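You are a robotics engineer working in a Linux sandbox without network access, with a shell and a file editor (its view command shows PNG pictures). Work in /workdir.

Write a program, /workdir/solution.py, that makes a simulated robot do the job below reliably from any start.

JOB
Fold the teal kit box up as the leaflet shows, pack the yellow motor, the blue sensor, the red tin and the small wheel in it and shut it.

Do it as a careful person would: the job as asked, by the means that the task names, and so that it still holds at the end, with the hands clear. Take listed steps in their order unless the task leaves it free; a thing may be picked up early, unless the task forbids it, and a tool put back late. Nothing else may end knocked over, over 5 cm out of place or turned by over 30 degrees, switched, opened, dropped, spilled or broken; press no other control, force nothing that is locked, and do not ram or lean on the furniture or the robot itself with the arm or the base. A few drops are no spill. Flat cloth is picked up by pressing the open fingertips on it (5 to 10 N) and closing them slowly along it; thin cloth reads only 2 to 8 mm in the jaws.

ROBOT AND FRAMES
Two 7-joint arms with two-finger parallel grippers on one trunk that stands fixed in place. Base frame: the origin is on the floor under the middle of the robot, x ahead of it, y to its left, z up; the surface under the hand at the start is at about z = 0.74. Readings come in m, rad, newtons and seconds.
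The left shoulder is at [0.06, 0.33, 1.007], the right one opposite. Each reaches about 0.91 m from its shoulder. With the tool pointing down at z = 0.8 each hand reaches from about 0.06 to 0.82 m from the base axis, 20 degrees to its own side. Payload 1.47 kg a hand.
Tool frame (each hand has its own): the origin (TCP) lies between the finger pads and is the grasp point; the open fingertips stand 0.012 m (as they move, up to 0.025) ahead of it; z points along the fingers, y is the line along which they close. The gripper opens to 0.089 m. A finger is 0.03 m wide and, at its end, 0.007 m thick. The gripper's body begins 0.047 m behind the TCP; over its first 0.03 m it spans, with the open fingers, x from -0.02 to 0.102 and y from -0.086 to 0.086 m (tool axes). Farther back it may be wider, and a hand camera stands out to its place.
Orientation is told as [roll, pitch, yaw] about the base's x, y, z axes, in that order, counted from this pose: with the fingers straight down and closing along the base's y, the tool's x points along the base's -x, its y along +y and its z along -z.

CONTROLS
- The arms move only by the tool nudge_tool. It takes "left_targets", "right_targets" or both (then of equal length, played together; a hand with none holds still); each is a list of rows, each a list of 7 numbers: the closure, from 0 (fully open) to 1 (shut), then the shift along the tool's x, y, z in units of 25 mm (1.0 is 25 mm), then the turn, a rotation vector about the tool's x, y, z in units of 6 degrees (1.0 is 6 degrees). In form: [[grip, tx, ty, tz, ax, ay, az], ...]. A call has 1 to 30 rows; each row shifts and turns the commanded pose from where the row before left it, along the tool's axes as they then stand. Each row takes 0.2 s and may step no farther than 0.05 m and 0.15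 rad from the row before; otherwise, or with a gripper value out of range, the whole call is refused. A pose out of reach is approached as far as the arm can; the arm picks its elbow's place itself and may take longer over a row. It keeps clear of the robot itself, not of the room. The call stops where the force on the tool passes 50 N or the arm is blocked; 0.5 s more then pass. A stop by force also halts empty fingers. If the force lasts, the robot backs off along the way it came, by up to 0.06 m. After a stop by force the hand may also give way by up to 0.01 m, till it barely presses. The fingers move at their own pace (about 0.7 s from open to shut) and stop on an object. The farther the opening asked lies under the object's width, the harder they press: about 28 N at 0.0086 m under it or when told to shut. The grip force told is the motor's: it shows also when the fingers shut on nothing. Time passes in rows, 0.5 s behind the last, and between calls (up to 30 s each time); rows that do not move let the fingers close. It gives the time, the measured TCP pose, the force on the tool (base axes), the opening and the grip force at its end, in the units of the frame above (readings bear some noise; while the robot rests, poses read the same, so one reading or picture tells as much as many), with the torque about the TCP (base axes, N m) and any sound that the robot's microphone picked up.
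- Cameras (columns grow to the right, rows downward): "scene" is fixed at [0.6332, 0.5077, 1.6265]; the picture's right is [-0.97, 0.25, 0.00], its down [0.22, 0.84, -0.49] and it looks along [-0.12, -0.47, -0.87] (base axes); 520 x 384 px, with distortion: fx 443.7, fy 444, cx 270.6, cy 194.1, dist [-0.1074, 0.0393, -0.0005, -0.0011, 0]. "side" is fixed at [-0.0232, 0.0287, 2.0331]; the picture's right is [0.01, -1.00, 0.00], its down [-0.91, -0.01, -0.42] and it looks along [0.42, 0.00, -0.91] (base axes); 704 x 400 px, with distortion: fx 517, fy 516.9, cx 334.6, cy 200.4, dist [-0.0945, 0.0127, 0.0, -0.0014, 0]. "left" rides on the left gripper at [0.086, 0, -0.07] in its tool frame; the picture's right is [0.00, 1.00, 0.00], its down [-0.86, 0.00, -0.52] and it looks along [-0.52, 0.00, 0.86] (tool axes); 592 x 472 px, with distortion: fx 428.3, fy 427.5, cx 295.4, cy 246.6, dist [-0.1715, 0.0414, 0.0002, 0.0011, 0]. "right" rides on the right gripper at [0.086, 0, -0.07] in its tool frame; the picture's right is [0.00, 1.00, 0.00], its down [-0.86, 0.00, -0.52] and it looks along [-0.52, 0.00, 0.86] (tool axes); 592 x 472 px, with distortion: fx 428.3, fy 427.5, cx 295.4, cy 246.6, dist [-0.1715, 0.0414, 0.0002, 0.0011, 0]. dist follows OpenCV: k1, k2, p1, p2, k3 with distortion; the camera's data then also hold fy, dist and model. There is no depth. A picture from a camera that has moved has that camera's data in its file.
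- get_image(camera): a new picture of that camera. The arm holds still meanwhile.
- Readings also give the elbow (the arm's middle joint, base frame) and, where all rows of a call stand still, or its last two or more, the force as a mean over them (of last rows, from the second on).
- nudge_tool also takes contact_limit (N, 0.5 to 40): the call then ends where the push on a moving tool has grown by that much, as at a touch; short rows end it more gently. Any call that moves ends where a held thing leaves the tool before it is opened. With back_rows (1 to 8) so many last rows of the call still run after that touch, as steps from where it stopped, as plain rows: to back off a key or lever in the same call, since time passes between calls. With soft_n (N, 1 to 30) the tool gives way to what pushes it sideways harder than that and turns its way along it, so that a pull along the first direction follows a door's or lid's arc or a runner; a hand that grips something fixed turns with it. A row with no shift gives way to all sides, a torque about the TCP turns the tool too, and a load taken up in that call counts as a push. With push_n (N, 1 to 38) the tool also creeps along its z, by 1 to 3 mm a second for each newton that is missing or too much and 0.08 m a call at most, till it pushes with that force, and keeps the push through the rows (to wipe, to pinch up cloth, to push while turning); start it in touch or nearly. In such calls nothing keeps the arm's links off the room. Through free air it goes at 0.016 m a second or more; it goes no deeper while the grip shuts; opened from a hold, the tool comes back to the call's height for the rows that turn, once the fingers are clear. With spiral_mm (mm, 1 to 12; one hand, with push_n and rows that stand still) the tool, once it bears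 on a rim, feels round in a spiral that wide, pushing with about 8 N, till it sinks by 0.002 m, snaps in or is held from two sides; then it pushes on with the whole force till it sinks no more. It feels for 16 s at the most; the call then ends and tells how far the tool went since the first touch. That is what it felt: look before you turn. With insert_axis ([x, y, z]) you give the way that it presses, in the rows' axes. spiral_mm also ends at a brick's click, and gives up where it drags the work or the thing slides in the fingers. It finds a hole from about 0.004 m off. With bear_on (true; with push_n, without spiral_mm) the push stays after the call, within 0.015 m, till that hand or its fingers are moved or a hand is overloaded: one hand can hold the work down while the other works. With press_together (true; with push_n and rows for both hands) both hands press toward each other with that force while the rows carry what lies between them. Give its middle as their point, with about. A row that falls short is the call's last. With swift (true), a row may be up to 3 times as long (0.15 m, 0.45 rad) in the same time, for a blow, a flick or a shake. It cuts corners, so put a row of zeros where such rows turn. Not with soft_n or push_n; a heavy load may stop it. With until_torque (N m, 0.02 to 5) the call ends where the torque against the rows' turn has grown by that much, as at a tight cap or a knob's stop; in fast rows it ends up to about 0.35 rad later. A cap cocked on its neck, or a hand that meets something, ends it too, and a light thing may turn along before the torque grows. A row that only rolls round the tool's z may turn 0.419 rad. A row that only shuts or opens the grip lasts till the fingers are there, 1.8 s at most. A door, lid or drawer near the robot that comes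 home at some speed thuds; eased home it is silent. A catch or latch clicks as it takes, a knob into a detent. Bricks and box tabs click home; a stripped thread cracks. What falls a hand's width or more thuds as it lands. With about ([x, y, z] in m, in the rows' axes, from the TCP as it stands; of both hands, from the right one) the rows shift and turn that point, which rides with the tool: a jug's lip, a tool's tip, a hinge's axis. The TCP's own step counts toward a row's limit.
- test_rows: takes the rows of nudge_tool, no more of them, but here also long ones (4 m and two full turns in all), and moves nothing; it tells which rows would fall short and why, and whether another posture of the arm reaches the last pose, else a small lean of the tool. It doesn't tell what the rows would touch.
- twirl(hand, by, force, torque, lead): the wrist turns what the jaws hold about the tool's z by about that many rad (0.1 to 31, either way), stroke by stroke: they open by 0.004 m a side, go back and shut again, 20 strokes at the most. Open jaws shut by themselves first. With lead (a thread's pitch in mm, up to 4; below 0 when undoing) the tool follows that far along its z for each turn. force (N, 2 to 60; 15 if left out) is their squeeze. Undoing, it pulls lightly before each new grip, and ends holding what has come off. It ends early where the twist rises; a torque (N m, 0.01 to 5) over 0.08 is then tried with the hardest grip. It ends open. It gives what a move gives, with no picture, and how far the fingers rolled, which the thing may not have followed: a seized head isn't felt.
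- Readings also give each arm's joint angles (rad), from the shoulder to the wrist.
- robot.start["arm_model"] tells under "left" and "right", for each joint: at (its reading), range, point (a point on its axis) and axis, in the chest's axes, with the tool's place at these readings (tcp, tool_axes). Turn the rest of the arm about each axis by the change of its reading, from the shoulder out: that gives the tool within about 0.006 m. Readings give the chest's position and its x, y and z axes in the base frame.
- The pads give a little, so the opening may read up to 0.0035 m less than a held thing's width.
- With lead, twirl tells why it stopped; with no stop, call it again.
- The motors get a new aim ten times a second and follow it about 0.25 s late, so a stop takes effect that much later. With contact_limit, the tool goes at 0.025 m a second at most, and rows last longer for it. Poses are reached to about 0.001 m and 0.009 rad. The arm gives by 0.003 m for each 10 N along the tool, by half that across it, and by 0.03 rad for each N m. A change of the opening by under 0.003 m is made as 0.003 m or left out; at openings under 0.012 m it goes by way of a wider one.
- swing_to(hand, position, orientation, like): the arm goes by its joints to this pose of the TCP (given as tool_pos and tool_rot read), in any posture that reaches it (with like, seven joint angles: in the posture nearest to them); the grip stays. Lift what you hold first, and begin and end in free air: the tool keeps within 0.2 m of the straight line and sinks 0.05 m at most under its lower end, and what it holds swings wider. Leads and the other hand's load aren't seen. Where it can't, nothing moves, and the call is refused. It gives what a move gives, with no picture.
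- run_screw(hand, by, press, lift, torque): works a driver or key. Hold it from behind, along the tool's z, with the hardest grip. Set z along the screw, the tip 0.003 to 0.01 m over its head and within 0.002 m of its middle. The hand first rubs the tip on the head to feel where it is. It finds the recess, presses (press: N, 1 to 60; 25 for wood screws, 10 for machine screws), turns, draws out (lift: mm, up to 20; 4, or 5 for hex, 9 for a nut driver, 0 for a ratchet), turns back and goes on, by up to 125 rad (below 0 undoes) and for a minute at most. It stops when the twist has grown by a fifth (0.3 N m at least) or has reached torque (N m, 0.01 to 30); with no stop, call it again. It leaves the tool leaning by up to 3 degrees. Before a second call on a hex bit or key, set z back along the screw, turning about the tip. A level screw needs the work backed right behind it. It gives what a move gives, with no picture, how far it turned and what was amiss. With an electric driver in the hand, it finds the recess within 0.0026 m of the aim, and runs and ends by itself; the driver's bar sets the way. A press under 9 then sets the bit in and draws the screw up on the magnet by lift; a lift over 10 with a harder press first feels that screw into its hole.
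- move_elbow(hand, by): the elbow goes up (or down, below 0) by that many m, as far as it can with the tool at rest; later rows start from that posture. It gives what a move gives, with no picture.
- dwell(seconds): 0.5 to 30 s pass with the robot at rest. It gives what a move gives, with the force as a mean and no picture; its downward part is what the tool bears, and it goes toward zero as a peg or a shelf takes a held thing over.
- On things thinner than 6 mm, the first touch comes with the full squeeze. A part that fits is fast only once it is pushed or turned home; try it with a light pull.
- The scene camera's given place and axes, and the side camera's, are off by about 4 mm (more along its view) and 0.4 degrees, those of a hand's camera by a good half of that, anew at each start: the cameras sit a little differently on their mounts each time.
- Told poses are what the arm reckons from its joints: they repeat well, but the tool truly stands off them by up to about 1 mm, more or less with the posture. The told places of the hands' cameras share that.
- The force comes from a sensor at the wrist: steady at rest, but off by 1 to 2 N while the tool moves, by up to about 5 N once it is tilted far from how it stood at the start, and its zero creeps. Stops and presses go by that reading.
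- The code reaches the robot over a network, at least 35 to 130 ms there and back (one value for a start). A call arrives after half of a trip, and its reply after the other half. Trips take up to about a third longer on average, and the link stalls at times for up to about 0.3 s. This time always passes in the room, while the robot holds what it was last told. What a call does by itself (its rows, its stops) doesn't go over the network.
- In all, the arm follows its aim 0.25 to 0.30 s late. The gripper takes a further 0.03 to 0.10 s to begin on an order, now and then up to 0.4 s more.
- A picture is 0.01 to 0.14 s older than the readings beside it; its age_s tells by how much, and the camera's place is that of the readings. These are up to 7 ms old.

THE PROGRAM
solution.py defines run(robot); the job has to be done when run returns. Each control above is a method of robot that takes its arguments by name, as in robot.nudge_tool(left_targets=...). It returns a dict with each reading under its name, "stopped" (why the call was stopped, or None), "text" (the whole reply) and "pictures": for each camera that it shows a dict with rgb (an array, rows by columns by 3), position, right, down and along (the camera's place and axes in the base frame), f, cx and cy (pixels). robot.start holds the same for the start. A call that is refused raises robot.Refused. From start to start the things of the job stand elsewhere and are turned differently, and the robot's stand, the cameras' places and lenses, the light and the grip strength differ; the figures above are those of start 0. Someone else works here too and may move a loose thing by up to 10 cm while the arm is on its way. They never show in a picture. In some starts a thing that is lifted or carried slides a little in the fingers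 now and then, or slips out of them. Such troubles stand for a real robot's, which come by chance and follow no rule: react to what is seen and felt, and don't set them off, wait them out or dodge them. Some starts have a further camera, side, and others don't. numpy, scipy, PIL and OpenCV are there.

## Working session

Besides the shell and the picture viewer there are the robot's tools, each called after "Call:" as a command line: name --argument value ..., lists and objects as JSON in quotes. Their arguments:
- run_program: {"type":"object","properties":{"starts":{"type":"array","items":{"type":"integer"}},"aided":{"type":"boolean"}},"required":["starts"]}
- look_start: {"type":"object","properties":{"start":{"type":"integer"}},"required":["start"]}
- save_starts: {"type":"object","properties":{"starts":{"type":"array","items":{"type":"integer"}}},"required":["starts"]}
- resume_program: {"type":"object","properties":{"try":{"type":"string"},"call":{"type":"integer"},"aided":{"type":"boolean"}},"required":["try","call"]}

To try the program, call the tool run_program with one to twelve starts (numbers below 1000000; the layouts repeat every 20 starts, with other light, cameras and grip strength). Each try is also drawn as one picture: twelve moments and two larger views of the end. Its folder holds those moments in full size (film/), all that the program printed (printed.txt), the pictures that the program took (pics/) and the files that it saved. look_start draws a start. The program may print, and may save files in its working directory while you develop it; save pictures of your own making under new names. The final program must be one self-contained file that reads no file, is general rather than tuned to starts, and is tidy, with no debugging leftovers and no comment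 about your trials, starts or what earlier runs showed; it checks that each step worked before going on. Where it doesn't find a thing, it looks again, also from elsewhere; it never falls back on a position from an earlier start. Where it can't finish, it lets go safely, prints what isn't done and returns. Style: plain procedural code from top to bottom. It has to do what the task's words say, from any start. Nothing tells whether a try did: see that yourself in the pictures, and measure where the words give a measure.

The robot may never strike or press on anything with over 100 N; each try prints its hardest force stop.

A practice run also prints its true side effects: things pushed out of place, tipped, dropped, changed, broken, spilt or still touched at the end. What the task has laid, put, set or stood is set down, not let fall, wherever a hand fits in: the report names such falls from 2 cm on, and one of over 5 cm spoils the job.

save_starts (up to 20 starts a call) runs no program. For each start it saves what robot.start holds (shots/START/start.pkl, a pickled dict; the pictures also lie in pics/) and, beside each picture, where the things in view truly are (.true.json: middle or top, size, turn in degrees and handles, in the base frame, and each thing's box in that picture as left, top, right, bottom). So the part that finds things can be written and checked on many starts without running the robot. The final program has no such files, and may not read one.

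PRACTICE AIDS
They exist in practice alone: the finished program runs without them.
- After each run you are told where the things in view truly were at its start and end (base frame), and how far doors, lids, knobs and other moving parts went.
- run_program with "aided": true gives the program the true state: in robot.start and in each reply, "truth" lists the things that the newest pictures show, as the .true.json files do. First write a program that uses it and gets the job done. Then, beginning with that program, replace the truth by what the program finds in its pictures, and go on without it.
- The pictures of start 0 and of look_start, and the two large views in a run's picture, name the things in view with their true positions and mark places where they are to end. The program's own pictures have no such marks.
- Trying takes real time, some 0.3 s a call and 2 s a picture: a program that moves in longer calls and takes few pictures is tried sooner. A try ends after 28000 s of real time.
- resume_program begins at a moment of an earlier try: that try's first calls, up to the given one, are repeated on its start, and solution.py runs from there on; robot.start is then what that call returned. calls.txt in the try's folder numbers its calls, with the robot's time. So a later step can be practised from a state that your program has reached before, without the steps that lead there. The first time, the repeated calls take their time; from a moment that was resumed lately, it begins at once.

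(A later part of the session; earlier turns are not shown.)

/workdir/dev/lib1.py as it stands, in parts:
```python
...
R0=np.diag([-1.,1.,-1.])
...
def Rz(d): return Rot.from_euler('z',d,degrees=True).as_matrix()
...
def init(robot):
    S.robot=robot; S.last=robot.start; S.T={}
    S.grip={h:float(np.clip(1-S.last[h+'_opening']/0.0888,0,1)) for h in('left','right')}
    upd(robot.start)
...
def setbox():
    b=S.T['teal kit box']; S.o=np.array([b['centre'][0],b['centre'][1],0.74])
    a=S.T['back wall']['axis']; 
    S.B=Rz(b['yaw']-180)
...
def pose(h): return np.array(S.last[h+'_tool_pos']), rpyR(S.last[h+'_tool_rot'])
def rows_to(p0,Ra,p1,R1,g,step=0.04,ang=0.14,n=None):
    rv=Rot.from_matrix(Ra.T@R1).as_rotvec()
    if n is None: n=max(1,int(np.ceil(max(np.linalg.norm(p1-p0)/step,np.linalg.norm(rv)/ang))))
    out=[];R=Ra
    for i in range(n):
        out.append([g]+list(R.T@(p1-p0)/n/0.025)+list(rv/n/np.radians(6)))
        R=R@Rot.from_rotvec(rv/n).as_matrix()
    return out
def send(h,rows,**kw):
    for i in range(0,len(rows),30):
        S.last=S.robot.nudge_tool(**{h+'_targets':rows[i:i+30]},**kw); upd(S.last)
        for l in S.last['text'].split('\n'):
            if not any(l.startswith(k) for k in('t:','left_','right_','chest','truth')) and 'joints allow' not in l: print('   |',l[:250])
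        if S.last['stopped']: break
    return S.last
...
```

Call:
run_program --starts '[0]' --aided true

```text
start 0: the program ran to its end; ended at 54 s after 39 calls; force stops 0; side effects: kit box is still touched; picture: runs/003_start0/film.png
truly, at the start (base frame, m): teal kit box middle [0.513, -0.012, 0.741], turned 161.0 degrees; yellow motor middle [0.362, 0.253, 0.749], turned -110.0 degrees; teal kit box inside top [0.512, -0.014, 0.743], turned 161.0 degrees; blue sensor middle [0.461, 0.3, 0.749], turned -99.0 degrees; red tin middle [0.535, 0.246, 0.749], turned -95.0 degrees; small wheel middle [0.648, 0.285, 0.749], turned -108.0 degrees; teal kit box back wall middle [0.477, -0.114, 0.741], turned to -0.0 degrees (shut 90.0, open 0.0); teal kit box right back ear middle [0.363, -0.073, 0.741], turned to 0.0 degrees (shut 90.0, open 0.0); teal kit box lid middle [0.443, -0.211, 0.741], turned to 0.0 degrees (shut 90.0, open 0.0); teal kit box right side middle [0.399, 0.028, 0.741], turned to 0.0 degrees (shut 90.0, open 0.0); teal kit box right lid wing middle [0.338, -0.178, 0.741], turned to 0.0 degrees (shut 90.0, open 0.0); teal kit box left back ear middle [0.591, -0.153, 0.741], turned to 0.0 degrees (shut 90.0, open 0.0); teal kit box left side middle [0.627, -0.052, 0.741], turned to 0.0 degrees (shut 90.0, open 0.0); teal kit box left lid wing middle [0.545, -0.251, 0.741], turned to 0.0 degrees (shut 90.0, open 0.0); teal kit box front wall middle [0.549, 0.09, 0.741], turned to -0.0 degrees (shut 90.0, open 0.0); teal kit box lid flap middle [0.41, -0.304, 0.741], turned to 0.0 degrees (shut 90.0, open 0.0)
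truly, at the end (base frame, m): teal kit box middle [0.515, -0.01, 0.741], turned 161.0 degrees; yellow motor middle [0.362, 0.253, 0.749], turned -110.0 degrees; teal kit box inside top [0.514, -0.012, 0.743], turned 161.0 degrees; blue sensor middle [0.461, 0.3, 0.749], turned -99.0 degrees; red tin middle [0.535, 0.246, 0.749], turned -95.0 degrees; small wheel middle [0.648, 0.285, 0.749], turned -108.0 degrees; teal kit box back wall middle [0.479, -0.112, 0.741], turned to 0.1 degrees (shut 90.0, open 0.0); teal kit box right side middle [0.401, 0.03, 0.742], turned to 0.0 degrees (shut 90.0, open 0.0); teal kit box right front ear middle [0.437, 0.131, 0.742], turned to 0.0 degrees (shut 90.0, open 0.0); teal kit box left back ear middle [0.593, -0.152, 0.742], turned to 0.1 degrees (shut 90.0, open 0.0); teal kit box left side middle [0.629, -0.05, 0.741], turned to 0.0 degrees (shut 90.0, open 0.0); teal kit box front wall middle [0.551, 0.092, 0.742], turned to 0.0 degrees (shut 90.0, open 0.0); teal kit box wall top middle [0.561, 0.12, 0.742], turned to -0.0 degrees (shut 90.0, open 0.0); teal kit box right back ear middle [0.366, -0.072, 0.742], turned to 0.1 degrees (shut 90.0, open 0.0); teal kit box lid middle [0.445, -0.21, 0.742], turned to -0.0 degrees (shut 90.0, open 0.0); teal kit box inner wall middle [0.571, 0.148, 0.742], turned to -0.0 degrees (shut 90.0, open 0.0)
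truly, parts that move: teal kit box back wall turns from 90 (shut) to 0 (open) degrees: -0 at the start, -0 to 0.1 on the way, 0.1 at the end; teal kit box right back ear turns from 90 (shut) to 0 (open) degrees: 0 at the start, 0 to 0.1 on the way, 0.1 at the end; teal kit box lid turns from 90 (shut) to 0 (open) degrees: 0 at the start, 0 to 0 on the way, -0 at the end; teal kit box right side turns from 90 (shut) to 0 (open) degrees: 0 at the start, 0 to 0 on the way, 0 at the end; teal kit box right lid wing turns from 90 (shut) to 0 (open) degrees: 0 at the start, 0 to 0 on the way, 0 at the end; teal kit box left back ear turns from 90 (shut) to 0 (open) degrees: 0 at the start, 0 to 0.1 on the way, 0.1 at the end; teal kit box left side turns from 90 (shut) to 0 (open) degrees: 0 at the start, 0 to 0 on the way, 0 at the end; teal kit box left lid wing turns from 90 (shut) to 0 (open) degrees: 0 at the start, 0 to 0 on the way, 0 at the end
: 0.0
right_joint angles: [0.812, 0.183, -0.403, 2.159, 0.698, 0.62, 1.792]
right_elbow: [0.144, -0.271, 1.286]
chest position: [-0.0003, -0.0, 1.0071]
chest axes: [[1.0, 0.0, 0.0], [0.0, 1.0, 0.0], [0.0, 0.0, 1.0]]
   | stopped in row 7 (right hand): the force on the tool changed by as much as was asked; the commanded pose now lies on the row's line, as far along as the tool got
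touch t=33.1 l p=[-225.   306.7  160.4] F=[-0.2  0.   0.1] o=88.8 r p=[ 40.  -60.   31.4] F=[0.6 0.2 0.5] o=0.0 box=[0. 0. 1.],161,0 
press t=34.7 l p=[-225.2  306.6  160.5] F=[-0.2 -0.1  0.1] o=88.8 r p=[ 41.2 -58.   31. ] F=[-2.2 -3.9 11.5] o=0.0 box=[1. 1. 1.],161,0 
[-0.0429 -0.     -0.0166]
above t=39.0 l p=[-109.6   41.3   28.8] F=[-0.3 -0.2  0.1] o=88.8 r p=[ 41.4 -57.6  31. ] F=[-1.5 -3.  10.9] o=0.0 box=[2. 2. 1.],161,0 
   | stopped in row 8 (left hand): the force on the tool changed by as much as was asked; the commanded pose now lies on the row's line, as far along as the tool got
table t=41.2 l p=[-110.3   40.1   17.6] F=[ 0.  -0.1  0.5] o=88.8 r p=[ 41.5 -57.5  31. ] F=[-1.5 -3.  10.9] o=0.0 box=[2. 2. 1.],161,0 
[-153.1607   40.0875    1.0247]
   | stopped in row 12 (left hand): the force on the tool changed by as much as was asked; the commanded pose now lies on the row's line, as far along as the tool got
edge t=44.9 l p=[-100.6   40.3   19.9] F=[-0.1  0.4  2.4] o=89.2 r p=[ 41.6 -57.5  30.9] F=[-3.2 -4.9 13.7] o=0.0 box=[1. 3. 1.],161,0 
[-143.5177   40.3407    3.3247]
a5 t=45.9 l p=[-101.    39.6   21.3] F=[-0.2 -0.4  0.1] o=88.8 box=[1. 3. 1.],161,0 
a10 t=47.1 l p=[-99.2  40.1  26.8] F=[ 0.1 -0.1  0.1] o=88.8 box=[1. 3. 1.],161,0 
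a15 t=48.1 l p=[-98.9  40.2  33. ] F=[ 0.2 -0.3 -0.1] o=88.8 box=[1. 3. 1.],161,0 
pic t=48.1 l p=[-98.9  40.2  33. ] F=[ 0.2 -0.3 -0.1] o=88.8 r p=[ 41.6 -57.4  30.9] F=[-2.  -2.7 11.1] o=0.0 box=[1. 3. 1.],161,0 
a20 t=49.2 l p=[-96.7  39.5  35.7] F=[-0.4 -0.   0. ] o=88.8 box=[1. 3. 1.],161,0 
a25 t=50.2 l p=[-95.1  39.6  41.1] F=[-0.3 -0.3  0.1] o=88.8 box=[1. 3. 1.],161,0 
a30 t=51.1 l p=[-93.4  40.8  44.8] F=[-0.3 -0.3  0.1] o=88.8 box=[1. 3. 1.],161,0 
a35 t=52.1 l p=[-90.5  39.6  48.5] F=[ 0.  -0.3  0.2] o=88.8 box=[1. 3. 1.],161,0 
a40 t=53.1 l p=[-87.8  40.3  51.9] F=[-0.2 -0.4  0.1] o=88.8 box=[1. 3. 1.],161,0 
a45 t=54.1 l p=[-83.8  40.6  55.6] F=[-0.1 -0.3  0. ] o=88.8 box=[1. 3. 1.],161,0 
pic t=54.1 l p=[-83.8  40.6  55.6] F=[-0.1 -0.3  0. ] o=88.8 r p=[ 41.7 -57.2  30.9] F=[-1.3 -2.7 12.2] o=0.0 box=[1. 3. 1.],161,0
```

```bash
cd /workdir; cat $(ls -d runs/* | tail -1)/printed.txt
```

```text
['teal kit box', 'yellow motor', 'inside', 'blue sensor', 'red tin', 'small wheel', 'back wall', 'right back ear', 'lid', 'right side', 'right lid wing', 'left back ear', 'left side', 'left lid wing', 'front wall', 'lid flap']
   | stopped in row 14 (left hand): the force on the tool changed by as much as was asked; the commanded pose now lies on the row's line, as far along as the tool got
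0 [0.4003, 0.4197, 0.7522] [-0.4, -0.2, 1.2] 0.0888
0 [0.4003, 0.4197, 0.7522] [-0.4, 0.0, 0.5] 0.0888
   | stopped in row 8 (left hand): the force on the tool changed by as much as was asked; the commanded pose now lies on the row's line, as far along as the tool got
0.5 [0.4005, 0.4204, 0.7636] [-0.2, 0.0, 0.1] 0.0448
0.5 [0.4005, 0.4204, 0.7636] [-0.1, 0.0, 0.4] 0.0448
   | stopped in row 8 (left hand): the force on the tool changed by as much as was asked; the commanded pose now lies on the row's line, as far along as the tool got
1 [0.4008, 0.4191, 0.7643] [-0.2, 0.1, 1.5] 0.0
1 [0.4006, 0.4191, 0.7643] [0.1, -0.1, 0.5] 0.0
t: 29.9
left_tool_pos: [0.4001, 0.3512, 0.9004]
left_tool_rot: [0.0, -0.005, -1.573]
left_contact_force: [0.0, -0.2, 0.1]
left_moment: [0.03, 0.01, 0.0]
left_opening: 0.0888
left_gripper_force: 0.0
left_joint angles: [-0.955, -0.529, 0.853, 2.571, 0.476, 0.995, 1.117]
left_elbow: [0.024, 0.2109, 1.2772]
right_tool_pos: [0.5346, -0.0726, 0.8904]
right_tool_rot: [0.002, -0.433, 1.237]
right_contact_force: [0.3, 0.3, 0.1]
right_moment: [-0.05, 0.03, 0.02]
right_opening: 0.0888
right_gripper_force: 0.0
right_joint angles: [0.812, 0.183, -0.403, 2.159, 0.698, 0.62, 1.792]
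right_elbow: [0.144, -0.271, 1.286]
chest position: [-0.0003, -0.0, 1.0071]
chest axes: [[1.0, 0.0, 0.0], [0.0, 1.0, 0.0], [0.0, 0.0, 1.0]]
   | stopped in row 7 (right hand): the force on the tool changed by as much as was asked; the commanded pose now lies on the row's line, as far along as the tool got
touch t=33.1 l p=[-225.   306.7  160.4] F=[-0.2  0.   0.1] o=88.8 r p=[ 40.  -60.   31.4] F=[0.6 0.2 0.5] o=0.0 box=[0. 0. 1.],161,0 
press t=34.7 l p=[-225.2  306.6  160.5] F=[-0.2 -0.1  0.1] o=88.8 r p=[ 41.2 -58.   31. ] F=[-2.2 -3.9 11.5] o=0.0 box=[1. 1. 1.],161,0 
[-0.0429 -0.     -0.0166]
above t=39.0 l p=[-109.6   41.3   28.8] F=[-0.3 -0.2  0.1] o=88.8 r p=[ 41.4 -57.6  31. ] F=[-1.5 -3.  10.9] o=0.0 box=[2. 2. 1.],161,0 
   | stopped in row 8 (left hand): the force on the tool changed by as much as was asked; the commanded pose now lies on the row's line, as far along as the tool got
table t=41.2 l p=[-110.3   40.1   17.6] F=[ 0.  -0.1  0.5] o=88.8 r p=[ 41.5 -57.5  31. ] F=[-1.5 -3.  10.9] o=0.0 box=[2. 2. 1.],161,0 
[-153.1607   40.0875    1.0247]
   | stopped in row 12 (left hand): the force on the tool changed by as much as was asked; the commanded pose now lies on the row's line, as far along as the tool got
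edge t=44.9 l p=[-100.6   40.3   19.9] F=[-0.1  0.4  2.4] o=89.2 r p=[ 41.6 -57.5  30.9] F=[-3.2 -4.9 13.7] o=0.0 box=[1. 3. 1.],161,0 
[-143.5177   40.3407    3.3247]
a5 t=45.9 l p=[-101.    39.6   21.3] F=[-0.2 -0.4  0.1] o=88.8 box=[1. 3. 1.],161,0 
a10 t=47.1 l p=[-99.2  40.1  26.8] F=[ 0.1 -0.1  0.1] o=88.8 box=[1. 3. 1.],161,0 
a15 t=48.1 l p=[-98.9  40.2  33. ] F=[ 0.2 -0.3 -0.1] o=88.8 box=[1. 3. 1.],161,0 
pic t=48.1 l p=[-98.9  40.2  33. ] F=[ 0.2 -0.3 -0.1] o=88.8 r p=[ 41.6 -57.4  30.9] F=[-2.  -2.7 11.1] o=0.0 box=[1. 3. 1.],161,0 
a20 t=49.2 l p=[-96.7  39.5  35.7] F=[-0.4 -0.   0. ] o=88.8 box=[1. 3. 1.],161,0 
a25 t=50.2 l p=[-95.1  39.6  41.1] F=[-0.3 -0.3  0.1] o=88.8 box=[1. 3. 1.],161,0 
a30 t=51.1 l p=[-93.4  40.8  44.8] F=[-0.3 -0.3  0.1] o=88.8 box=[1. 3. 1.],161,0 
a35 t=52.1 l p=[-90.5  39.6  48.5] F=[ 0.  -0.3  0.2] o=88.8 box=[1. 3. 1.],161,0 
a40 t=53.1 l p=[-87.8  40.3  51.9] F=[-0.2 -0.4  0.1] o=88.8 box=[1. 3. 1.],161,0 
a45 t=54.1 l p=[-83.8  40.6  55.6] F=[-0.1 -0.3  0. ] o=88.8 box=[1. 3. 1.],161,0 
pic t=54.1 l p=[-83.8  40.6  55.6] F=[-0.1 -0.3  0. ] o=88.8 r p=[ 41.7 -57.2  30.9] F=[-1.3 -2.7 12.2] o=0.0 box=[1. 3. 1.],161,0 
```

```bash
cd /workdir
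cat dev/lib1.py > solution.py; cat >> solution.py <<'E'
def run(robot):
    init(robot); setbox()
    h='left'
    p,R=pose(h); L=[]
    def mv(p1,R1,tag,**kw):
        nonlocal p,R
        send(h,rows_to(p,R,p1,R1,0,**kw)); p,R=p1,R1
        q,Q=pose(h)
        L.append('%s %s %s'%(tag,np.round((q-p)*1000,1),np.round(Rot.from_matrix(Q@R.T).as_rotvec()*1000,0)))
    mv(np.array([0.42,0.1,0.80]),Rz(-100)@R0,'far')
    for i in range(3): mv(p,R,'still')
    for i in range(8): mv(p+[0,0,-0.0005],R,'z-')
    for i in range(5): mv(p+[0,0,0.0005],R,'z+')
    for i in range(6): mv(p+[0.001,0,0],R,'x+')
    for i in range(4): mv(p+[-0.001,0,0],R,'x-')
    for i in range(3): mv(p+[0,0,0.02],R,'Z+')
    for i in range(3): mv(p+[0,0,-0.02],R,'Z-')
    for i in range(2): mv(p+[0.02,0,0],R,'X+',n=5)
    for i in range(2): mv(p+[-0.02,0,0],R,'X-',n=5)
    print('\n'.join(L))
E
```

```text
(no output)
```

Call:
run_program --starts '[0]' --aided true

```text
start 0: the program ran to its end; ended at 34 s after 37 calls; force stops 0; side effects: none; picture: runs/004_start0/film.png
truly, at the start (base frame, m): teal kit box middle [0.513, -0.012, 0.741], turned 161.0 degrees; yellow motor middle [0.362, 0.253, 0.749], turned -110.0 degrees; teal kit box inside top [0.512, -0.014, 0.743], turned 161.0 degrees; blue sensor middle [0.461, 0.3, 0.749], turned -99.0 degrees; red tin middle [0.535, 0.246, 0.749], turned -95.0 degrees; small wheel middle [0.648, 0.285, 0.749], turned -108.0 degrees; teal kit box back wall middle [0.477, -0.114, 0.741], turned to -0.0 degrees (shut 90.0, open 0.0); teal kit box right back ear middle [0.363, -0.073, 0.741], turned to 0.0 degrees (shut 90.0, open 0.0); teal kit box lid middle [0.443, -0.211, 0.741], turned to 0.0 degrees (shut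 90.0, open 0.0); teal kit box right side middle [0.399, 0.028, 0.741], turned to 0.0 degrees (shut 90.0, open 0.0); teal kit box right lid wing middle [0.338, -0.178, 0.741], turned to 0.0 degrees (shut 90.0, open 0.0); teal kit box left back ear middle [0.591, -0.153, 0.741], turned to 0.0 degrees (shut 90.0, open 0.0); teal kit box left side middle [0.627, -0.052, 0.741], turned to 0.0 degrees (shut 90.0, open 0.0); teal kit box left lid wing middle [0.545, -0.251, 0.741], turned to 0.0 degrees (shut 90.0, open 0.0); teal kit box front wall middle [0.549, 0.09, 0.741], turned to -0.0 degrees (shut 90.0, open 0.0); teal kit box lid flap middle [0.41, -0.304, 0.741], turned to 0.0 degrees (shut 90.0, open 0.0)
truly, at the end (base frame, m): teal kit box middle [0.513, -0.012, 0.741], turned 161.0 degrees; yellow motor middle [0.362, 0.253, 0.749], turned -110.0 degrees; teal kit box inside top [0.512, -0.014, 0.743], turned 161.0 degrees; blue sensor middle [0.461, 0.3, 0.749], turned -99.0 degrees; red tin middle [0.535, 0.246, 0.749], turned -95.0 degrees; small wheel middle [0.648, 0.285, 0.749], turned -108.0 degrees; teal kit box right front ear middle [0.435, 0.129, 0.741], turned to -0.0 degrees (shut 90.0, open 0.0); teal kit box right side middle [0.399, 0.028, 0.741], turned to 0.0 degrees (shut 90.0, open 0.0); teal kit box front wall middle [0.549, 0.09, 0.741], turned to -0.0 degrees (shut 90.0, open 0.0); teal kit box wall top middle [0.559, 0.118, 0.741], turned to -0.0 degrees (shut 90.0, open 0.0); teal kit box inner wall middle [0.568, 0.146, 0.741], turned to -0.0 degrees (shut 90.0, open 0.0); teal kit box right back ear middle [0.363, -0.073, 0.741], turned to 0.0 degrees (shut 90.0, open 0.0); teal kit box back wall middle [0.477, -0.114, 0.741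], turned to -0.0 degrees (shut 90.0, open 0.0); teal kit box left front ear middle [0.662, 0.049, 0.741], turned to -0.0 degrees (shut 90.0, open 0.0); teal kit box left side middle [0.627, -0.052, 0.741], turned to 0.0 degrees (shut 90.0, open 0.0); teal kit box lid middle [0.443, -0.211, 0.741], turned to 0.0 degrees (shut 90.0, open 0.0)
truly, parts that move: teal kit box back wall turns from 90 (shut) to 0 (open) degrees: -0 at the start, -0 to -0 on the way, -0 at the end; teal kit box right back ear turns from 90 (shut) to 0 (open) degrees: 0 at the start, 0 to 0 on the way, 0 at the end; teal kit box lid turns from 90 (shut) to 0 (open) degrees: 0 at the start, 0 to 0 on the way, 0 at the end; teal kit box right side turns from 90 (shut) to 0 (open) degrees: 0 at the start, 0 to 0 on the way, 0 at the end; teal kit box right lid wing turns from 90 (shut) to 0 (open) degrees: 0 at the start, 0 to 0 on the way, 0 at the end; teal kit box left back ear turns from 90 (shut) to 0 (open) degrees: 0 at the start, 0 to 0 on the way, 0 at the end; teal kit box left side turns from 90 (shut) to 0 (open) degrees: 0 at the start, 0 to 0 on the way, 0 at the end; teal kit box left lid wing turns from 90 (shut) to 0 (open) degrees: 0 at the start, 0 to 0 on the way, 0 at the end
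far [-0.3 -0.4  0.7] [ 1.  4. -6.]
still [-0.2 -0.3  0.3] [ 0.  2. -4.]
still [-0.2 -0.3  0.3] [ 0.  2. -4.]
still [-0.2 -0.3  0.3] [ 0.  2. -4.]
z- [-0.2 -0.3  0.8] [ 0.  2. -4.]
z- [-0.2 -0.5  0.1] [ 0.  2. -4.]
z- [-0.2 -0.5  0.7] [ 0.  2. -4.]
z- [ 0.  -0.4  0.2] [ 0.  2. -4.]
z- [ 0.  -0.4  0.8] [ 0.  2. -4.]
z- [-0.1 -0.4  0.1] [ 0.  2. -4.]
z- [-0.1 -0.4  0.7] [ 0.  2. -4.]
z- [ 0.  -0.5  0.1] [ 0.  2. -4.]
z+ [-0.3 -0.2  0.9] [ 0.  2. -4.]
z+ [-0.2 -0.2  0.3] [ 0.  2. -4.]
z+ [-0.3 -0.3  0.8] [ 0.  2. -4.]
z+ [-0.2 -0.3  0.2] [ 0.  2. -4.]
z+ [-0.2 -0.3  0.9] [ 0.  2. -4.]
x+ [-0.4 -0.6  0.6] [ 0.  2. -4.]
x+ [-0.2 -0.9  0.6] [ 0.  2. -4.]
x+ [0.1 0.1 0.6] [ 0.  2. -4.]
x+ [ 0.2 -0.5  0.7] [ 0.  2. -4.]
x+ [-0.1 -0.7  0.7] [ 0.  2. -4.]
x+ [ 0.  -0.1  0.6] [ 0.  2. -4.]
x- [ 0.2 -0.6  0.7] [ 0.  0. -4.]
x- [ 0.1 -0.5  0.7] [ 0.  0. -4.]
x- [ 0.3 -0.1  0.7] [ 0.  0. -4.]
x- [-0.1 -0.9  0.7] [ 0.  2. -4.]
Z+ [ 0.1 -0.2  0.6] [-2.  0. -4.]
Z+ [-0.3 -0.3  0.4] [-2.  0. -4.]
Z+ [-0.4 -0.9  0.2] [-2.  0. -6.]
Z- [ 0.1 -0.3  0.6] [ 0.  2. -4.]
Z- [ 0.5 -0.4  1.1] [ 0.  2. -4.]
Z- [ 0.4 -0.7  0.4] [ 1.  4. -4.]
X+ [-0.7 -0.2  0.5] [-2.  2. -4.]
X+ [ 0.1 -0.3  1. ] [ 0.  2. -4.]
X- [-0.2 -0.6  1. ] [ 0.  2. -4.]
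X- [0.3 0.  0.8] [ 0.  0. -4.]
```

```bash
cd /workdir
cat > dev/lib1.py <<'E'
import numpy as np, cv2, pickle, time
from scipy.spatial.transform import Rotation as Rot
np.set_printoptions(precision=1,suppress=True,linewidth=200)
R0=np.diag([-1.,1.,-1.])
def rpyR(r): return Rot.from_euler('xyz',r).as_matrix()@R0
def Rz(d): return Rot.from_euler('z',d,degrees=True).as_matrix()
def Rx(d): return Rot.from_euler('x',d,degrees=True).as_matrix()
def Ry(d): return Rot.from_euler('y',d,degrees=True).as_matrix()
def sin(d): return np.sin(np.radians(d))
def cos(d): return np.cos(np.radians(d))
class S: pass
L,R_='left','right'
def init(robot):
    S.robot=robot; S.last=robot.start; S.T={}
    S.grip={h:float(np.clip(1-S.last[h+'_opening']/0.0888,0,1)) for h in(L,R_)}
    S.cmd={h:meas(h) for h in (L,R_)}
    upd(robot.start)
def upd(r):
    for t in r.get('truth') or []: S.T[t['name'].replace('teal kit box ','')]=t
def setbox(look=False):
    if look: pic('side')
    b=S.T['teal kit box']; S.o=np.array([b['centre'][0],b['centre'][1],0.74])*1000
    S.B=Rz(b['yaw']-180)
def W(p): return S.o+S.B@np.array(p,float)
def inB(p): return S.B.T@(np.array(p)-S.o)
def meas(h): return np.array(S.last[h+'_tool_pos'])*1000, rpyR(S.last[h+'_tool_rot'])
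def tipz(w):
    return -150+59.1+61+np.sqrt(55**2-(w/2+26-35)**2)
def tip(w,x=0,y=0): return np.array([x,y,tipz(w)])
def send(h,rows,**kw):
    S.last=S.robot.nudge_tool(**{h+'_targets':rows},**kw); upd(S.last)
    for l in S.last['text'].split('\n'):
        if not any(l.startswith(k) for k in('t:','left_','right_','chest','truth')) and 'joints allow' not in l and 'as much as was asked' not in l: print('   |',l[:200])
    return S.last
def path(h,pts,pt=(0,0,0),w=None,step=40,ang=8,**kw):
    """pts: (position, rotation) in box frame of tool point pt"""
    if w is not None: S.grip[h]=float(np.clip(1-w/88.8,0,1))
    pt=np.array(pt,float); p0,Ra=S.cmd[h]; q0=p0+Ra@pt; seq=[(p0,Ra)]
    for q,R in pts:
        q=W(q); R=S.B@R
        rv=Rot.from_matrix(Ra.T@R).as_rotvec()
        n=max(1,int(np.ceil(max((np.linalg.norm(q-q0))/step,np.degrees(np.linalg.norm(rv))/ang)-1e-6)))
        for i in range(1,n+1):
            Ri=Ra@Rot.from_rotvec(rv*i/n).as_matrix(); seq.append((q0+(q-q0)*i/n-Ri@pt,Ri))
        q0,Ra=q,R
    for k in range(0,len(seq)-1,30):
        part=seq[k:k+31]
        rows=[[S.grip[h]]+list(A.T@(b-a)/25)+list(Rot.from_matrix(A.T@B).as_rotvec()/np.radians(6)) for (a,A),(b,B) in zip(part,part[1:])]
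        send(h,rows,**kw); S.cmd[h]=part[-1]
        if S.last['stopped']:
            m,M=meas(h); best=None
            for (a,A),(b,B) in zip(part,part[1:]):
                d=b-a; s=np.clip((m-a)@d/max(d@d,1e-9),0,1); e=np.linalg.norm(a+s*d-m)
                if best is None or e<best[0]: best=(e,a+s*d,A@Rot.from_rotvec(s*Rot.from_matrix(A.T@B).as_rotvec()).as_matrix())
            S.cmd[h]=best[1:] if 'row\'s line' in S.last['text'] else (m,M)
            return True
    return False
def go(h,q,R,pt=(0,0,0),**kw): return path(h,[(q,R)],pt,**kw)
def cur(h,pt=(0,0,0)):
    p,R=S.cmd[h]; return inB(p+R@np.array(pt,float)),S.B.T@R
def act(h,pt=(0,0,0)):
    p,R=meas(h); return inB(p+R@np.array(pt,float))
def by(h,d,**kw):
    q,R=cur(h); return go(h,q+d,R,**kw)
def grip(h,w):
    S.grip[h]=float(np.clip(1-w/88.8,0,1)); send(h,[[S.grip[h],0,0,0,0,0,0]])
def swing(h,q,R,pt=(0,0,0),like=None):
    kw={} if like is None else {'like':like}
    R=S.B@R; p=W(q)-R@np.array(pt,float)
    S.last=S.robot.swing_to(hand=h,position=list(map(float,p/1000)),orientation=list(map(float,Rot.from_matrix(R@R0.T).as_euler('xyz'))),**kw); upd(S.last); S.cmd[h]=(p,R)
def pic(c):
    r=S.robot.get_image(camera=c); upd(r); return r['pictures'][c]
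def F(h): return S.B.T@np.array(S.last[h+'_contact_force'])
def show(tag,h=None,pt=(0,0,0)):
    s=tag
    if h: s+=' %s p=%s F=%s o=%.1f'%(h[0],act(h,pt),F(h),1000*S.last[h+'_opening'])
    b=S.T['teal kit box']
    s+=' box=%s,%g,%g '%(np.round(inB(np.array(b['centre'])*1000)),b['yaw'],b['tilt'])
    s+=' '.join('%s=%g'%(''.join(w[0] for w in n.split()),t['now']) for n,t in S.T.items() if abs(t.get('now',0))>0.9)
    print(s)
DL=Rz(-90)@R0   # camera toward +Y, tool y = +X
DR=Rz(90)@R0    # camera toward -Y, tool y = -X
E
cat dev/lib1.py > solution.py; cat >> solution.py <<'E'
def run(robot):
    init(robot); setbox()
    go(L,[-150,200,150],DL)
    Rr=Rx(20)@DR; pr=tip(40,x=15)
    swing(R_,[30,-50,120],Rr,pr)
    go(R_,[30,-50,12],Rr,pr,w=40)
    go(R_,[30,-50,-2],Rr,pr,step=2,contact_limit=3)
    by(R_,[0,0,-5],step=2); show('hold',R_,pr)
    Rl=Rx(0)@Ry(-6)@DL; pl=tip(88.8,y=-44.4)
    path(L,[([-153,35,100],Rl),([-153,35,10],Rl)],pl)
    pic('side')
    go(L,[-153,35,-5],Rl,pl,step=2,contact_limit=2); show('table',L,pl)
    z=act(L,pl)[2]-0.3
    for x in (-149,-148,-147,-146,-145):
        go(L,[x,35,z],Rl,pl,step=2); show('x%d'%x,L,pl)
        if F(L)[0]<-4: break
    r=-x-94
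    for a in (2,5,10,15,20,30,40,50):
        go(L,[-94-r*cos(a),35,z+r*sin(a)],Rl,pl,step=3); show('a%d'%a,L,pl)
    pic('left')
E
```

```text
(no output)
```

Call:
run_program --starts '[0]' --aided true

```text
start 0: the program ran to its end; ended at 30 s after 22 calls; force stops 0; side effects: kit box is still touched; picture: runs/005_start0/film.png
truly, at the start (base frame, m): teal kit box middle [0.513, -0.012, 0.741], turned 161.0 degrees; yellow motor middle [0.362, 0.253, 0.749], turned -110.0 degrees; teal kit box inside top [0.512, -0.014, 0.743], turned 161.0 degrees; blue sensor middle [0.461, 0.3, 0.749], turned -99.0 degrees; red tin middle [0.535, 0.246, 0.749], turned -95.0 degrees; small wheel middle [0.648, 0.285, 0.749], turned -108.0 degrees; teal kit box back wall middle [0.477, -0.114, 0.741], turned to -0.0 degrees (shut 90.0, open 0.0); teal kit box right back ear middle [0.363, -0.073, 0.741], turned to 0.0 degrees (shut 90.0, open 0.0); teal kit box lid middle [0.443, -0.211, 0.741], turned to 0.0 degrees (shut 90.0, open 0.0); teal kit box right side middle [0.399, 0.028, 0.741], turned to 0.0 degrees (shut 90.0, open 0.0); teal kit box right lid wing middle [0.338, -0.178, 0.741], turned to 0.0 degrees (shut 90.0, open 0.0); teal kit box left back ear middle [0.591, -0.153, 0.741], turned to 0.0 degrees (shut 90.0, open 0.0); teal kit box left side middle [0.627, -0.052, 0.741], turned to 0.0 degrees (shut 90.0, open 0.0); teal kit box left lid wing middle [0.545, -0.251, 0.741], turned to 0.0 degrees (shut 90.0, open 0.0); teal kit box front wall middle [0.549, 0.09, 0.741], turned to -0.0 degrees (shut 90.0, open 0.0); teal kit box lid flap middle [0.41, -0.304, 0.741], turned to 0.0 degrees (shut 90.0, open 0.0)
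truly, at the end (base frame, m): teal kit box middle [0.515, -0.012, 0.741], turned 160.0 degrees; yellow motor middle [0.362, 0.253, 0.749], turned -110.0 degrees; teal kit box inside top [0.514, -0.014, 0.743], turned 160.0 degrees; blue sensor middle [0.461, 0.3, 0.749], turned -99.0 degrees; red tin middle [0.535, 0.246, 0.749], turned -95.0 degrees; small wheel middle [0.648, 0.285, 0.749], turned -108.0 degrees; teal kit box right side middle [0.402, 0.028, 0.742], turned to 0.5 degrees (shut 90.0, open 0.0); teal kit box back wall middle [0.478, -0.114, 0.741], turned to 0.0 degrees (shut 90.0, open 0.0); teal kit box right front ear middle [0.438, 0.13, 0.742], turned to 0.0 degrees (shut 90.0, open 0.0); teal kit box left side middle [0.629, -0.053, 0.742], turned to 0.0 degrees (shut 90.0, open 0.0); teal kit box left back ear middle [0.592, -0.155, 0.742], turned to 0.0 degrees (shut 90.0, open 0.0); teal kit box front wall middle [0.552, 0.089, 0.742], turned to -0.0 degrees (shut 90.0, open 0.0); teal kit box wall top middle [0.562, 0.117, 0.742], turned to -0.0 degrees (shut 90.0, open 0.0); teal kit box right back ear middle [0.365, -0.073, 0.742], turned to 0.0 degrees (shut 90.0, open 0.0); teal kit box inner wall middle [0.572, 0.145, 0.742], turned to -0.0 degrees (shut 90.0, open 0.0); teal kit box lid middle [0.443, -0.211, 0.741], turned to -0.0 degrees (shut 90.0, open 0.0)
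truly, parts that move: teal kit box back wall turns from 90 (shut) to 0 (open) degrees: -0 at the start, -0 to -0 on the way, 0 at the end; teal kit box right back ear turns from 90 (shut) to 0 (open) degrees: 0 at the start, 0 to 0 on the way, 0 at the end; teal kit box lid turns from 90 (shut) to 0 (open) degrees: 0 at the start, 0 to 0 on the way, -0 at the end; teal kit box right side turns from 90 (shut) to 0 (open) degrees: 0 at the start, 0 to 0.5 on the way, 0.5 at the end; teal kit box right lid wing turns from 90 (shut) to 0 (open) degrees: 0 at the start, 0 to 0 on the way, 0 at the end; teal kit box left back ear turns from 90 (shut) to 0 (open) degrees: 0 at the start, 0 to 0 on the way, 0 at the end; teal kit box left side turns from 90 (shut) to 0 (open) degrees: 0 at the start, 0 to 0 on the way, 0 at the end; teal kit box left lid wing turns from 90 (shut) to 0 (open) degrees: 0 at the start, 0 to 0 on the way, 0 at the end
hold r p=[ 30.7 -49.7   2.7] F=[-2.4 -2.5  9.9] o=40.8 box=[0. 0. 1.],161,0 
table l p=[-152.6   34.3    0.6] F=[-0.1  0.1  0.8] o=88.8 box=[0. 0. 1.],161,0 
x-149 l p=[-148.7   34.7    0.6] F=[-0.2  0.3  0. ] o=88.8 box=[0. 0. 1.],161,0 
x-148 l p=[-147.6   35.2    0.5] F=[-0.3  0.2  0.1] o=88.8 box=[0. 0. 1.],161,0 
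x-147 l p=[-146.7   35.3    0.8] F=[-0.3 -0.  -0.1] o=88.8 box=[0. 0. 1.],161,0 
x-146 l p=[-145.9   35.5    0.8] F=[-1.1 -0.2  0.1] o=88.8 box=[1. 0. 1.],160,0 
x-145 l p=[-145.1   35.6    0.8] F=[-1.1  0.1  0.2] o=88.8 box=[1. 0. 1.],160,0 
a2 l p=[-144.3   35.8    1.8] F=[-1.3  0.3 -0.5] o=88.8 box=[2. 1. 1.],160,0 
a5 l p=[-144.    35.5    4.8] F=[-0.3 -0.2 -0.3] o=88.8 box=[2. 1. 1.],160,0 
a10 l p=[-144.4   35.2    9.4] F=[-0.1 -0.3 -0.2] o=88.8 box=[2. 1. 1.],160,0 
a15 l p=[-143.    34.8   13.2] F=[-0.2  0.2  0. ] o=88.8 box=[2. 1. 1.],160,0 
a20 l p=[-141.6   34.9   17.4] F=[-0.1 -0.3  0.2] o=88.8 box=[2. 1. 1.],160,0 
a30 l p=[-137.8   35.4   25.2] F=[-0.3 -0.2  0. ] o=88.8 box=[2. 1. 1.],160,0 
a40 l p=[-132.5   36.1   32.5] F=[-0.1 -0.3  0.3] o=88.8 box=[2. 1. 1.],160,0 
a50 l p=[-126.7   35.2   38.7] F=[-0.2 -0.5 -0.2] o=88.8 box=[2. 1. 1.],160,0
```

```bash
cd /workdir; cat dev/lib1.py > solution.py; cat >> solution.py <<'E'
def run(robot):
    init(robot); setbox()
    go(L,[-150,200,150],DL)
    Rr=Rx(20)@DR; pr=tip(60,x=15)
    swing(R_,[45,-10,120],Rr,pr)
    go(R_,[45,-10,12],Rr,pr,w=60)
    go(R_,[45,-10,-2],Rr,pr,step=2,contact_limit=3)
    by(R_,[0,0,-10],step=2); show('hold',R_,pr)
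    w=40
    Rl=Rx(-15)@Ry(-6)@DL; pl=tip(w,x=15,y=-w/2)
    path(L,[([-153,5,100],Rl),([-153,5,10],Rl)],pl,w=w)
    pic('side')
    go(L,[-153,5,-5],Rl,pl,step=2,contact_limit=2); show('table',L,pl)
    z=act(L,pl)[2]-0.3
    for x in (-148,-147,-146,-145,-144,-143,-142):
        go(L,[x,5,z],Rl,pl,step=2); show('x%d'%x,L,pl)
        if F(L)[0]<-5: break
    r=-x-94
    for a in (2,5,10,15,20,30,40,50):
        go(L,[-94-r*cos(a),5,z+r*sin(a)],Rl,pl,step=3); show('a%d'%a,L,pl)
    pic('left')
E
```

```text
(no output)
```

Call:
run_program --starts '[0]' --aided true

```text
start 0: the program ran to its end; ended at 32 s after 24 calls; force stops 0; side effects: kit box is still touched; picture: runs/006_start0/film.png
truly, at the start (base frame, m): teal kit box middle [0.513, -0.012, 0.741], turned 161.0 degrees; yellow motor middle [0.362, 0.253, 0.749], turned -110.0 degrees; teal kit box inside top [0.512, -0.014, 0.743], turned 161.0 degrees; blue sensor middle [0.461, 0.3, 0.749], turned -99.0 degrees; red tin middle [0.535, 0.246, 0.749], turned -95.0 degrees; small wheel middle [0.648, 0.285, 0.749], turned -108.0 degrees; teal kit box back wall middle [0.477, -0.114, 0.741], turned to -0.0 degrees (shut 90.0, open 0.0); teal kit box right back ear middle [0.363, -0.073, 0.741], turned to 0.0 degrees (shut 90.0, open 0.0); teal kit box lid middle [0.443, -0.211, 0.741], turned to 0.0 degrees (shut 90.0, open 0.0); teal kit box right side middle [0.399, 0.028, 0.741], turned to 0.0 degrees (shut 90.0, open 0.0); teal kit box right lid wing middle [0.338, -0.178, 0.741], turned to 0.0 degrees (shut 90.0, open 0.0); teal kit box left back ear middle [0.591, -0.153, 0.741], turned to 0.0 degrees (shut 90.0, open 0.0); teal kit box left side middle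 [0.627, -0.052, 0.741], turned to 0.0 degrees (shut 90.0, open 0.0); teal kit box left lid wing middle [0.545, -0.251, 0.741], turned to 0.0 degrees (shut 90.0, open 0.0); teal kit box front wall middle [0.549, 0.09, 0.741], turned to -0.0 degrees (shut 90.0, open 0.0); teal kit box lid flap middle [0.41, -0.304, 0.741], turned to 0.0 degrees (shut 90.0, open 0.0)
truly, at the end (base frame, m): teal kit box middle [0.517, -0.013, 0.741], turned 160.0 degrees; yellow motor middle [0.362, 0.253, 0.749], turned -110.0 degrees; teal kit box inside top [0.517, -0.015, 0.743], turned 160.0 degrees; blue sensor middle [0.461, 0.3, 0.749], turned -99.0 degrees; red tin middle [0.535, 0.246, 0.749], turned -95.0 degrees; small wheel middle [0.648, 0.285, 0.749], turned -108.0 degrees; teal kit box right side middle [0.404, 0.027, 0.742], turned to 1.1 degrees (shut 90.0, open 0.0); teal kit box left side middle [0.631, -0.054, 0.742], turned to 0.1 degrees (shut 90.0, open 0.0); teal kit box back wall middle [0.481, -0.115, 0.741], turned to 0.0 degrees (shut 90.0, open 0.0); teal kit box front wall middle [0.554, 0.089, 0.742], turned to 0.0 degrees (shut 90.0, open 0.0); teal kit box right back ear middle [0.368, -0.074, 0.742], turned to 0.0 degrees (shut 90.0, open 0.0); teal kit box right front ear middle [0.44, 0.128, 0.742], turned to 0.0 degrees (shut 90.0, open 0.0); teal kit box left back ear middle [0.595, -0.155, 0.742], turned to 0.0 degrees (shut 90.0, open 0.0); teal kit box left front ear middle [0.667, 0.047, 0.742], turned to -0.0 degrees (shut 90.0, open 0.0); teal kit box wall top middle [0.564, 0.117, 0.742], turned to -0.0 degrees (shut 90.0, open 0.0); teal kit box inner wall middle [0.574, 0.144, 0.742], turned to -0.0 degrees (shut 90.0, open 0.0)
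truly, parts that move: teal kit box back wall turns from 90 (shut) to 0 (open) degrees: -0 at the start, -0 to -0 on the way, 0 at the end; teal kit box right back ear turns from 90 (shut) to 0 (open) degrees: 0 at the start, 0 to 0 on the way, 0 at the end; teal kit box lid turns from 90 (shut) to 0 (open) degrees: 0 at the start, 0 to 0 on the way, 0 at the end; teal kit box right side turns from 90 (shut) to 0 (open) degrees: 0 at the start, 0 to 1.1 on the way, 1.1 at the end; teal kit box right lid wing turns from 90 (shut) to 0 (open) degrees: 0 at the start, 0 to 0 on the way, 0 at the end; teal kit box left back ear turns from 90 (shut) to 0 (open) degrees: 0 at the start, 0 to 0 on the way, 0 at the end; teal kit box left side turns from 90 (shut) to 0 (open) degrees: 0 at the start, 0 to 0.1 on the way, 0.1 at the end; teal kit box left lid wing turns from 90 (shut) to 0 (open) degrees: 0 at the start, 0 to 0 on the way, 0 at the end
hold r p=[ 46.2 -10.1   2. ] F=[-3.2 -4.7 15.7] o=62.0 box=[0. 0. 1.],161,0 
table l p=[-152.8    5.2    0.4] F=[0.2 0.5 0.5] o=39.6 box=[0. 0. 1.],161,0 
x-148 l p=[-148.     5.     0.4] F=[-1.2  1.2  2.8] o=40.0 box=[0. 0. 1.],161,0 
x-147 l p=[-146.7    5.2    0.5] F=[-0.4  0.7  0.5] o=40.0 box=[0. 0. 1.],161,0 
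x-146 l p=[-146.5    5.1    0.5] F=[-2.   0.8  3. ] o=40.0 box=[0. 0. 1.],161,0 
x-145 l p=[-145.4    4.9    0.6] F=[-2.   0.5  0.9] o=40.0 box=[1. 0. 1.],161,0 
x-144 l p=[-143.6    5.6    0.7] F=[-1.6  1.   0.1] o=40.0 box=[3. 0. 1.],160,0 
x-143 l p=[-143.3    5.5    0.5] F=[-3.1  1.5  3.5] o=40.4 box=[3. 0. 1.],160,0 
x-142 l p=[-142.2    5.6    0.6] F=[-2.6  0.7  0.7] o=40.4 box=[4. 0. 1.],160,0 
a2 l p=[-141.9    5.7    1.1] F=[-2.3  0.5 -0.9] o=40.0 box=[4. 0. 1.],160,0 
a5 l p=[-141.3    5.7    4.5] F=[ 0.2  0.7 -0.4] o=39.6 box=[4. 0. 1.],160,0 rs=1.1
a10 l p=[-140.9    5.6    7.9] F=[ 0.2  0.5 -0.1] o=39.6 box=[4. 0. 1.],160,0 rs=1.1
a15 l p=[-139.6    5.3   12.7] F=[ 0.   0.5 -0.2] o=39.6 box=[4. 0. 1.],160,0 rs=1.1
a20 l p=[-138.6    5.7   16.8] F=[0.4 0.3 0. ] o=39.6 box=[4. 0. 1.],160,0 rs=1.1
a30 l p=[-135.2    4.8   24.1] F=[ 0.3  0.2 -0.4] o=39.6 box=[4. 0. 1.],160,0 rs=1.1
a40 l p=[-130.4    5.3   30.9] F=[ 0.1  0.3 -0.4] o=39.6 box=[4. 0. 1.],160,0 rs=1.1
a50 l p=[-124.7    5.6   37. ] F=[ 0.5  0.4 -0.2] o=39.6 box=[4. 0. 1.],160,0 rs=1.1
```

```bash
cd /workdir; cat dev/lib1.py > solution.py; cat >> solution.py <<'E'
def run(robot):
    init(robot); setbox()
    go(L,[-150,200,150],DL)
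    Rr=Rx(10)@DR; pr=tip(30,x=15)
    swing(R_,[55,-25,120],Rr,pr)
    go(R_,[55,-25,12],Rr,pr,w=30)
    go(R_,[55,-25,-2],Rr,pr,step=2,contact_limit=3)
    by(R_,[0,-2,-12],step=2); show('hold',R_,pr); print(cur(R_,pr)[0],S.last['right_moment'],S.last['right_tool_rot'])
    w=40
    Rl=Ry(-6)@DL; pl=tip(w,y=-w/2)
    path(L,[([-153,5,100],Rl),([-153,5,10],Rl)],pl,w=w)
    pic('side')
    go(L,[-153,5,-5],Rl,pl,step=2,contact_limit=2); show('table',L,pl)
    z=act(L,pl)[2]-0.3
    go(L,[-149,5,z],Rl,pl,step=2)
    ax=list(Rl.T@[1,0,0])
    send(L,[[S.grip[L],0,0,0,0,0,0]]*6,push_n=5,insert_axis=ax); show('push',L,pl); show(' ',R_,pr)
    S.cmd[L]=meas(L)
    x,_,z=act(L,pl); r=53
    def arc(a): return [x+r-r*cos(a),5,z+r*sin(a)]
    for aa in ((2,4,7,10,15),(20,25,30),(35,40,45,50)):
        path(L,[(arc(a),Rl) for a in aa],pl,push_n=4,insert_axis=list(Rl.T@[cos(aa[0]),0,-sin(aa[0])])); show('a%d'%aa[-1],L,pl); show(' ',R_,pr)
    pic('left')
E
```

```text
(no output)
```

Call:
run_program --starts '[0]' --aided true

```text
start 0: the program ran to its end; ended at 26 s after 14 calls; force stops 0; side effects: kit box is still touched; picture: runs/007_start0/film.png
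truly, at the start (base frame, m): teal kit box middle [0.513, -0.012, 0.741], turned 161.0 degrees; yellow motor middle [0.362, 0.253, 0.749], turned -110.0 degrees; teal kit box inside top [0.512, -0.014, 0.743], turned 161.0 degrees; blue sensor middle [0.461, 0.3, 0.749], turned -99.0 degrees; red tin middle [0.535, 0.246, 0.749], turned -95.0 degrees; small wheel middle [0.648, 0.285, 0.749], turned -108.0 degrees; teal kit box back wall middle [0.477, -0.114, 0.741], turned to -0.0 degrees (shut 90.0, open 0.0); teal kit box right back ear middle [0.363, -0.073, 0.741], turned to 0.0 degrees (shut 90.0, open 0.0); teal kit box lid middle [0.443, -0.211, 0.741], turned to 0.0 degrees (shut 90.0, open 0.0); teal kit box right side middle [0.399, 0.028, 0.741], turned to 0.0 degrees (shut 90.0, open 0.0); teal kit box right lid wing middle [0.338, -0.178, 0.741], turned to 0.0 degrees (shut 90.0, open 0.0); teal kit box left back ear middle [0.591, -0.153, 0.741], turned to 0.0 degrees (shut 90.0, open 0.0); teal kit box left side middle [0.627, -0.052, 0.741], turned to 0.0 degrees (shut 90.0, open 0.0); teal kit box left lid wing middle [0.545, -0.251, 0.741], turned to 0.0 degrees (shut 90.0, open 0.0); teal kit box front wall middle [0.549, 0.09, 0.741], turned to -0.0 degrees (shut 90.0, open 0.0); teal kit box lid flap middle [0.41, -0.304, 0.741], turned to 0.0 degrees (shut 90.0, open 0.0)
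truly, at the end (base frame, m): teal kit box middle [0.515, -0.012, 0.741], turned 160.0 degrees; yellow motor middle [0.362, 0.253, 0.749], turned -110.0 degrees; teal kit box inside top [0.514, -0.014, 0.743], turned 160.0 degrees; blue sensor middle [0.461, 0.3, 0.749], turned -99.0 degrees; red tin middle [0.535, 0.246, 0.749], turned -95.0 degrees; small wheel middle [0.648, 0.285, 0.749], turned -108.0 degrees; teal kit box right side middle [0.401, 0.028, 0.742], turned to 0.9 degrees (shut 90.0, open 0.0); teal kit box left side middle [0.628, -0.053, 0.742], turned to 0.0 degrees (shut 90.0, open 0.0); teal kit box back wall middle [0.478, -0.114, 0.741], turned to 0.0 degrees (shut 90.0, open 0.0); teal kit box left back ear middle [0.592, -0.154, 0.742], turned to 0.0 degrees (shut 90.0, open 0.0); teal kit box right front ear middle [0.437, 0.129, 0.742], turned to -0.0 degrees (shut 90.0, open 0.0); teal kit box right back ear middle [0.365, -0.073, 0.742], turned to 0.0 degrees (shut 90.0, open 0.0); teal kit box front wall middle [0.551, 0.09, 0.742], turned to 0.0 degrees (shut 90.0, open 0.0); teal kit box left front ear middle [0.664, 0.049, 0.742], turned to -0.0 degrees (shut 90.0, open 0.0); teal kit box wall top middle [0.561, 0.118, 0.742], turned to -0.0 degrees (shut 90.0, open 0.0); teal kit box inner wall middle [0.571, 0.146, 0.742], turned to -0.0 degrees (shut 90.0, open 0.0)
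truly, parts that move: teal kit box back wall turns from 90 (shut) to 0 (open) degrees: -0 at the start, -0 to 0.1 on the way, 0 at the end; teal kit box right back ear turns from 90 (shut) to 0 (open) degrees: 0 at the start, 0 to 0 on the way, 0 at the end; teal kit box lid turns from 90 (shut) to 0 (open) degrees: 0 at the start, 0 to 0 on the way, 0 at the end; teal kit box right side turns from 90 (shut) to 0 (open) degrees: 0 at the start, 0 to 0.9 on the way, 0.9 at the end; teal kit box right lid wing turns from 90 (shut) to 0 (open) degrees: 0 at the start, 0 to 0 on the way, 0 at the end; teal kit box left back ear turns from 90 (shut) to 0 (open) degrees: 0 at the start, 0 to 0 on the way, 0 at the end; teal kit box left side turns from 90 (shut) to 0 (open) degrees: 0 at the start, 0 to 0 on the way, 0 at the end; teal kit box left lid wing turns from 90 (shut) to 0 (open) degrees: 0 at the start, 0 to 0 on the way, 0 at the end
hold r p=[ 55.3 -25.2   2.3] F=[-4.7 -2.7 18.9] o=31.2 box=[0. 0. 1.],161,0 
[ 55. -27.  -9.] [-0.18, 0.39, 0.04] [0.003, -0.175, 1.239]
table l p=[-152.9    4.5    0.6] F=[-0.2 -0.2  0.7] o=40.0 box=[0. 0. 1.],161,0 
push l p=[-146.1    5.1    0.6] F=[-3.8 -0.1  4.4] o=40.8 box=[0. 0. 1.],161,0 
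  r p=[ 55.7 -25.2   2.9] F=[ 0.5 -0.5  1.8] o=29.6 box=[0. 0. 1.],161,0 
a15 l p=[-138.4    4.9   14.2] F=[-0.3 -0.2  0. ] o=40.0 box=[2. 1. 1.],160,0 
  r p=[ 55.8 -25.1   2.8] F=[ 0.1 -0.1  2.6] o=29.6 box=[2. 1. 1.],160,0 
a30 l p=[-129.7    4.7   25.5] F=[-0.3 -0.2  0.1] o=40.0 box=[2. 1. 1.],160,0 
  r p=[ 55.8 -25.1   2.8] F=[ 0.2 -0.   2.7] o=29.6 box=[2. 1. 1.],160,0 
a50 l p=[-114.6    4.6   37.3] F=[-0.1  0.3  0. ] o=40.0 box=[2. 1. 1.],160,0 
  r p=[ 55.8 -25.1   2.8] F=[0.2 0.2 2.8] o=29.6 box=[2. 1. 1.],160,0
```

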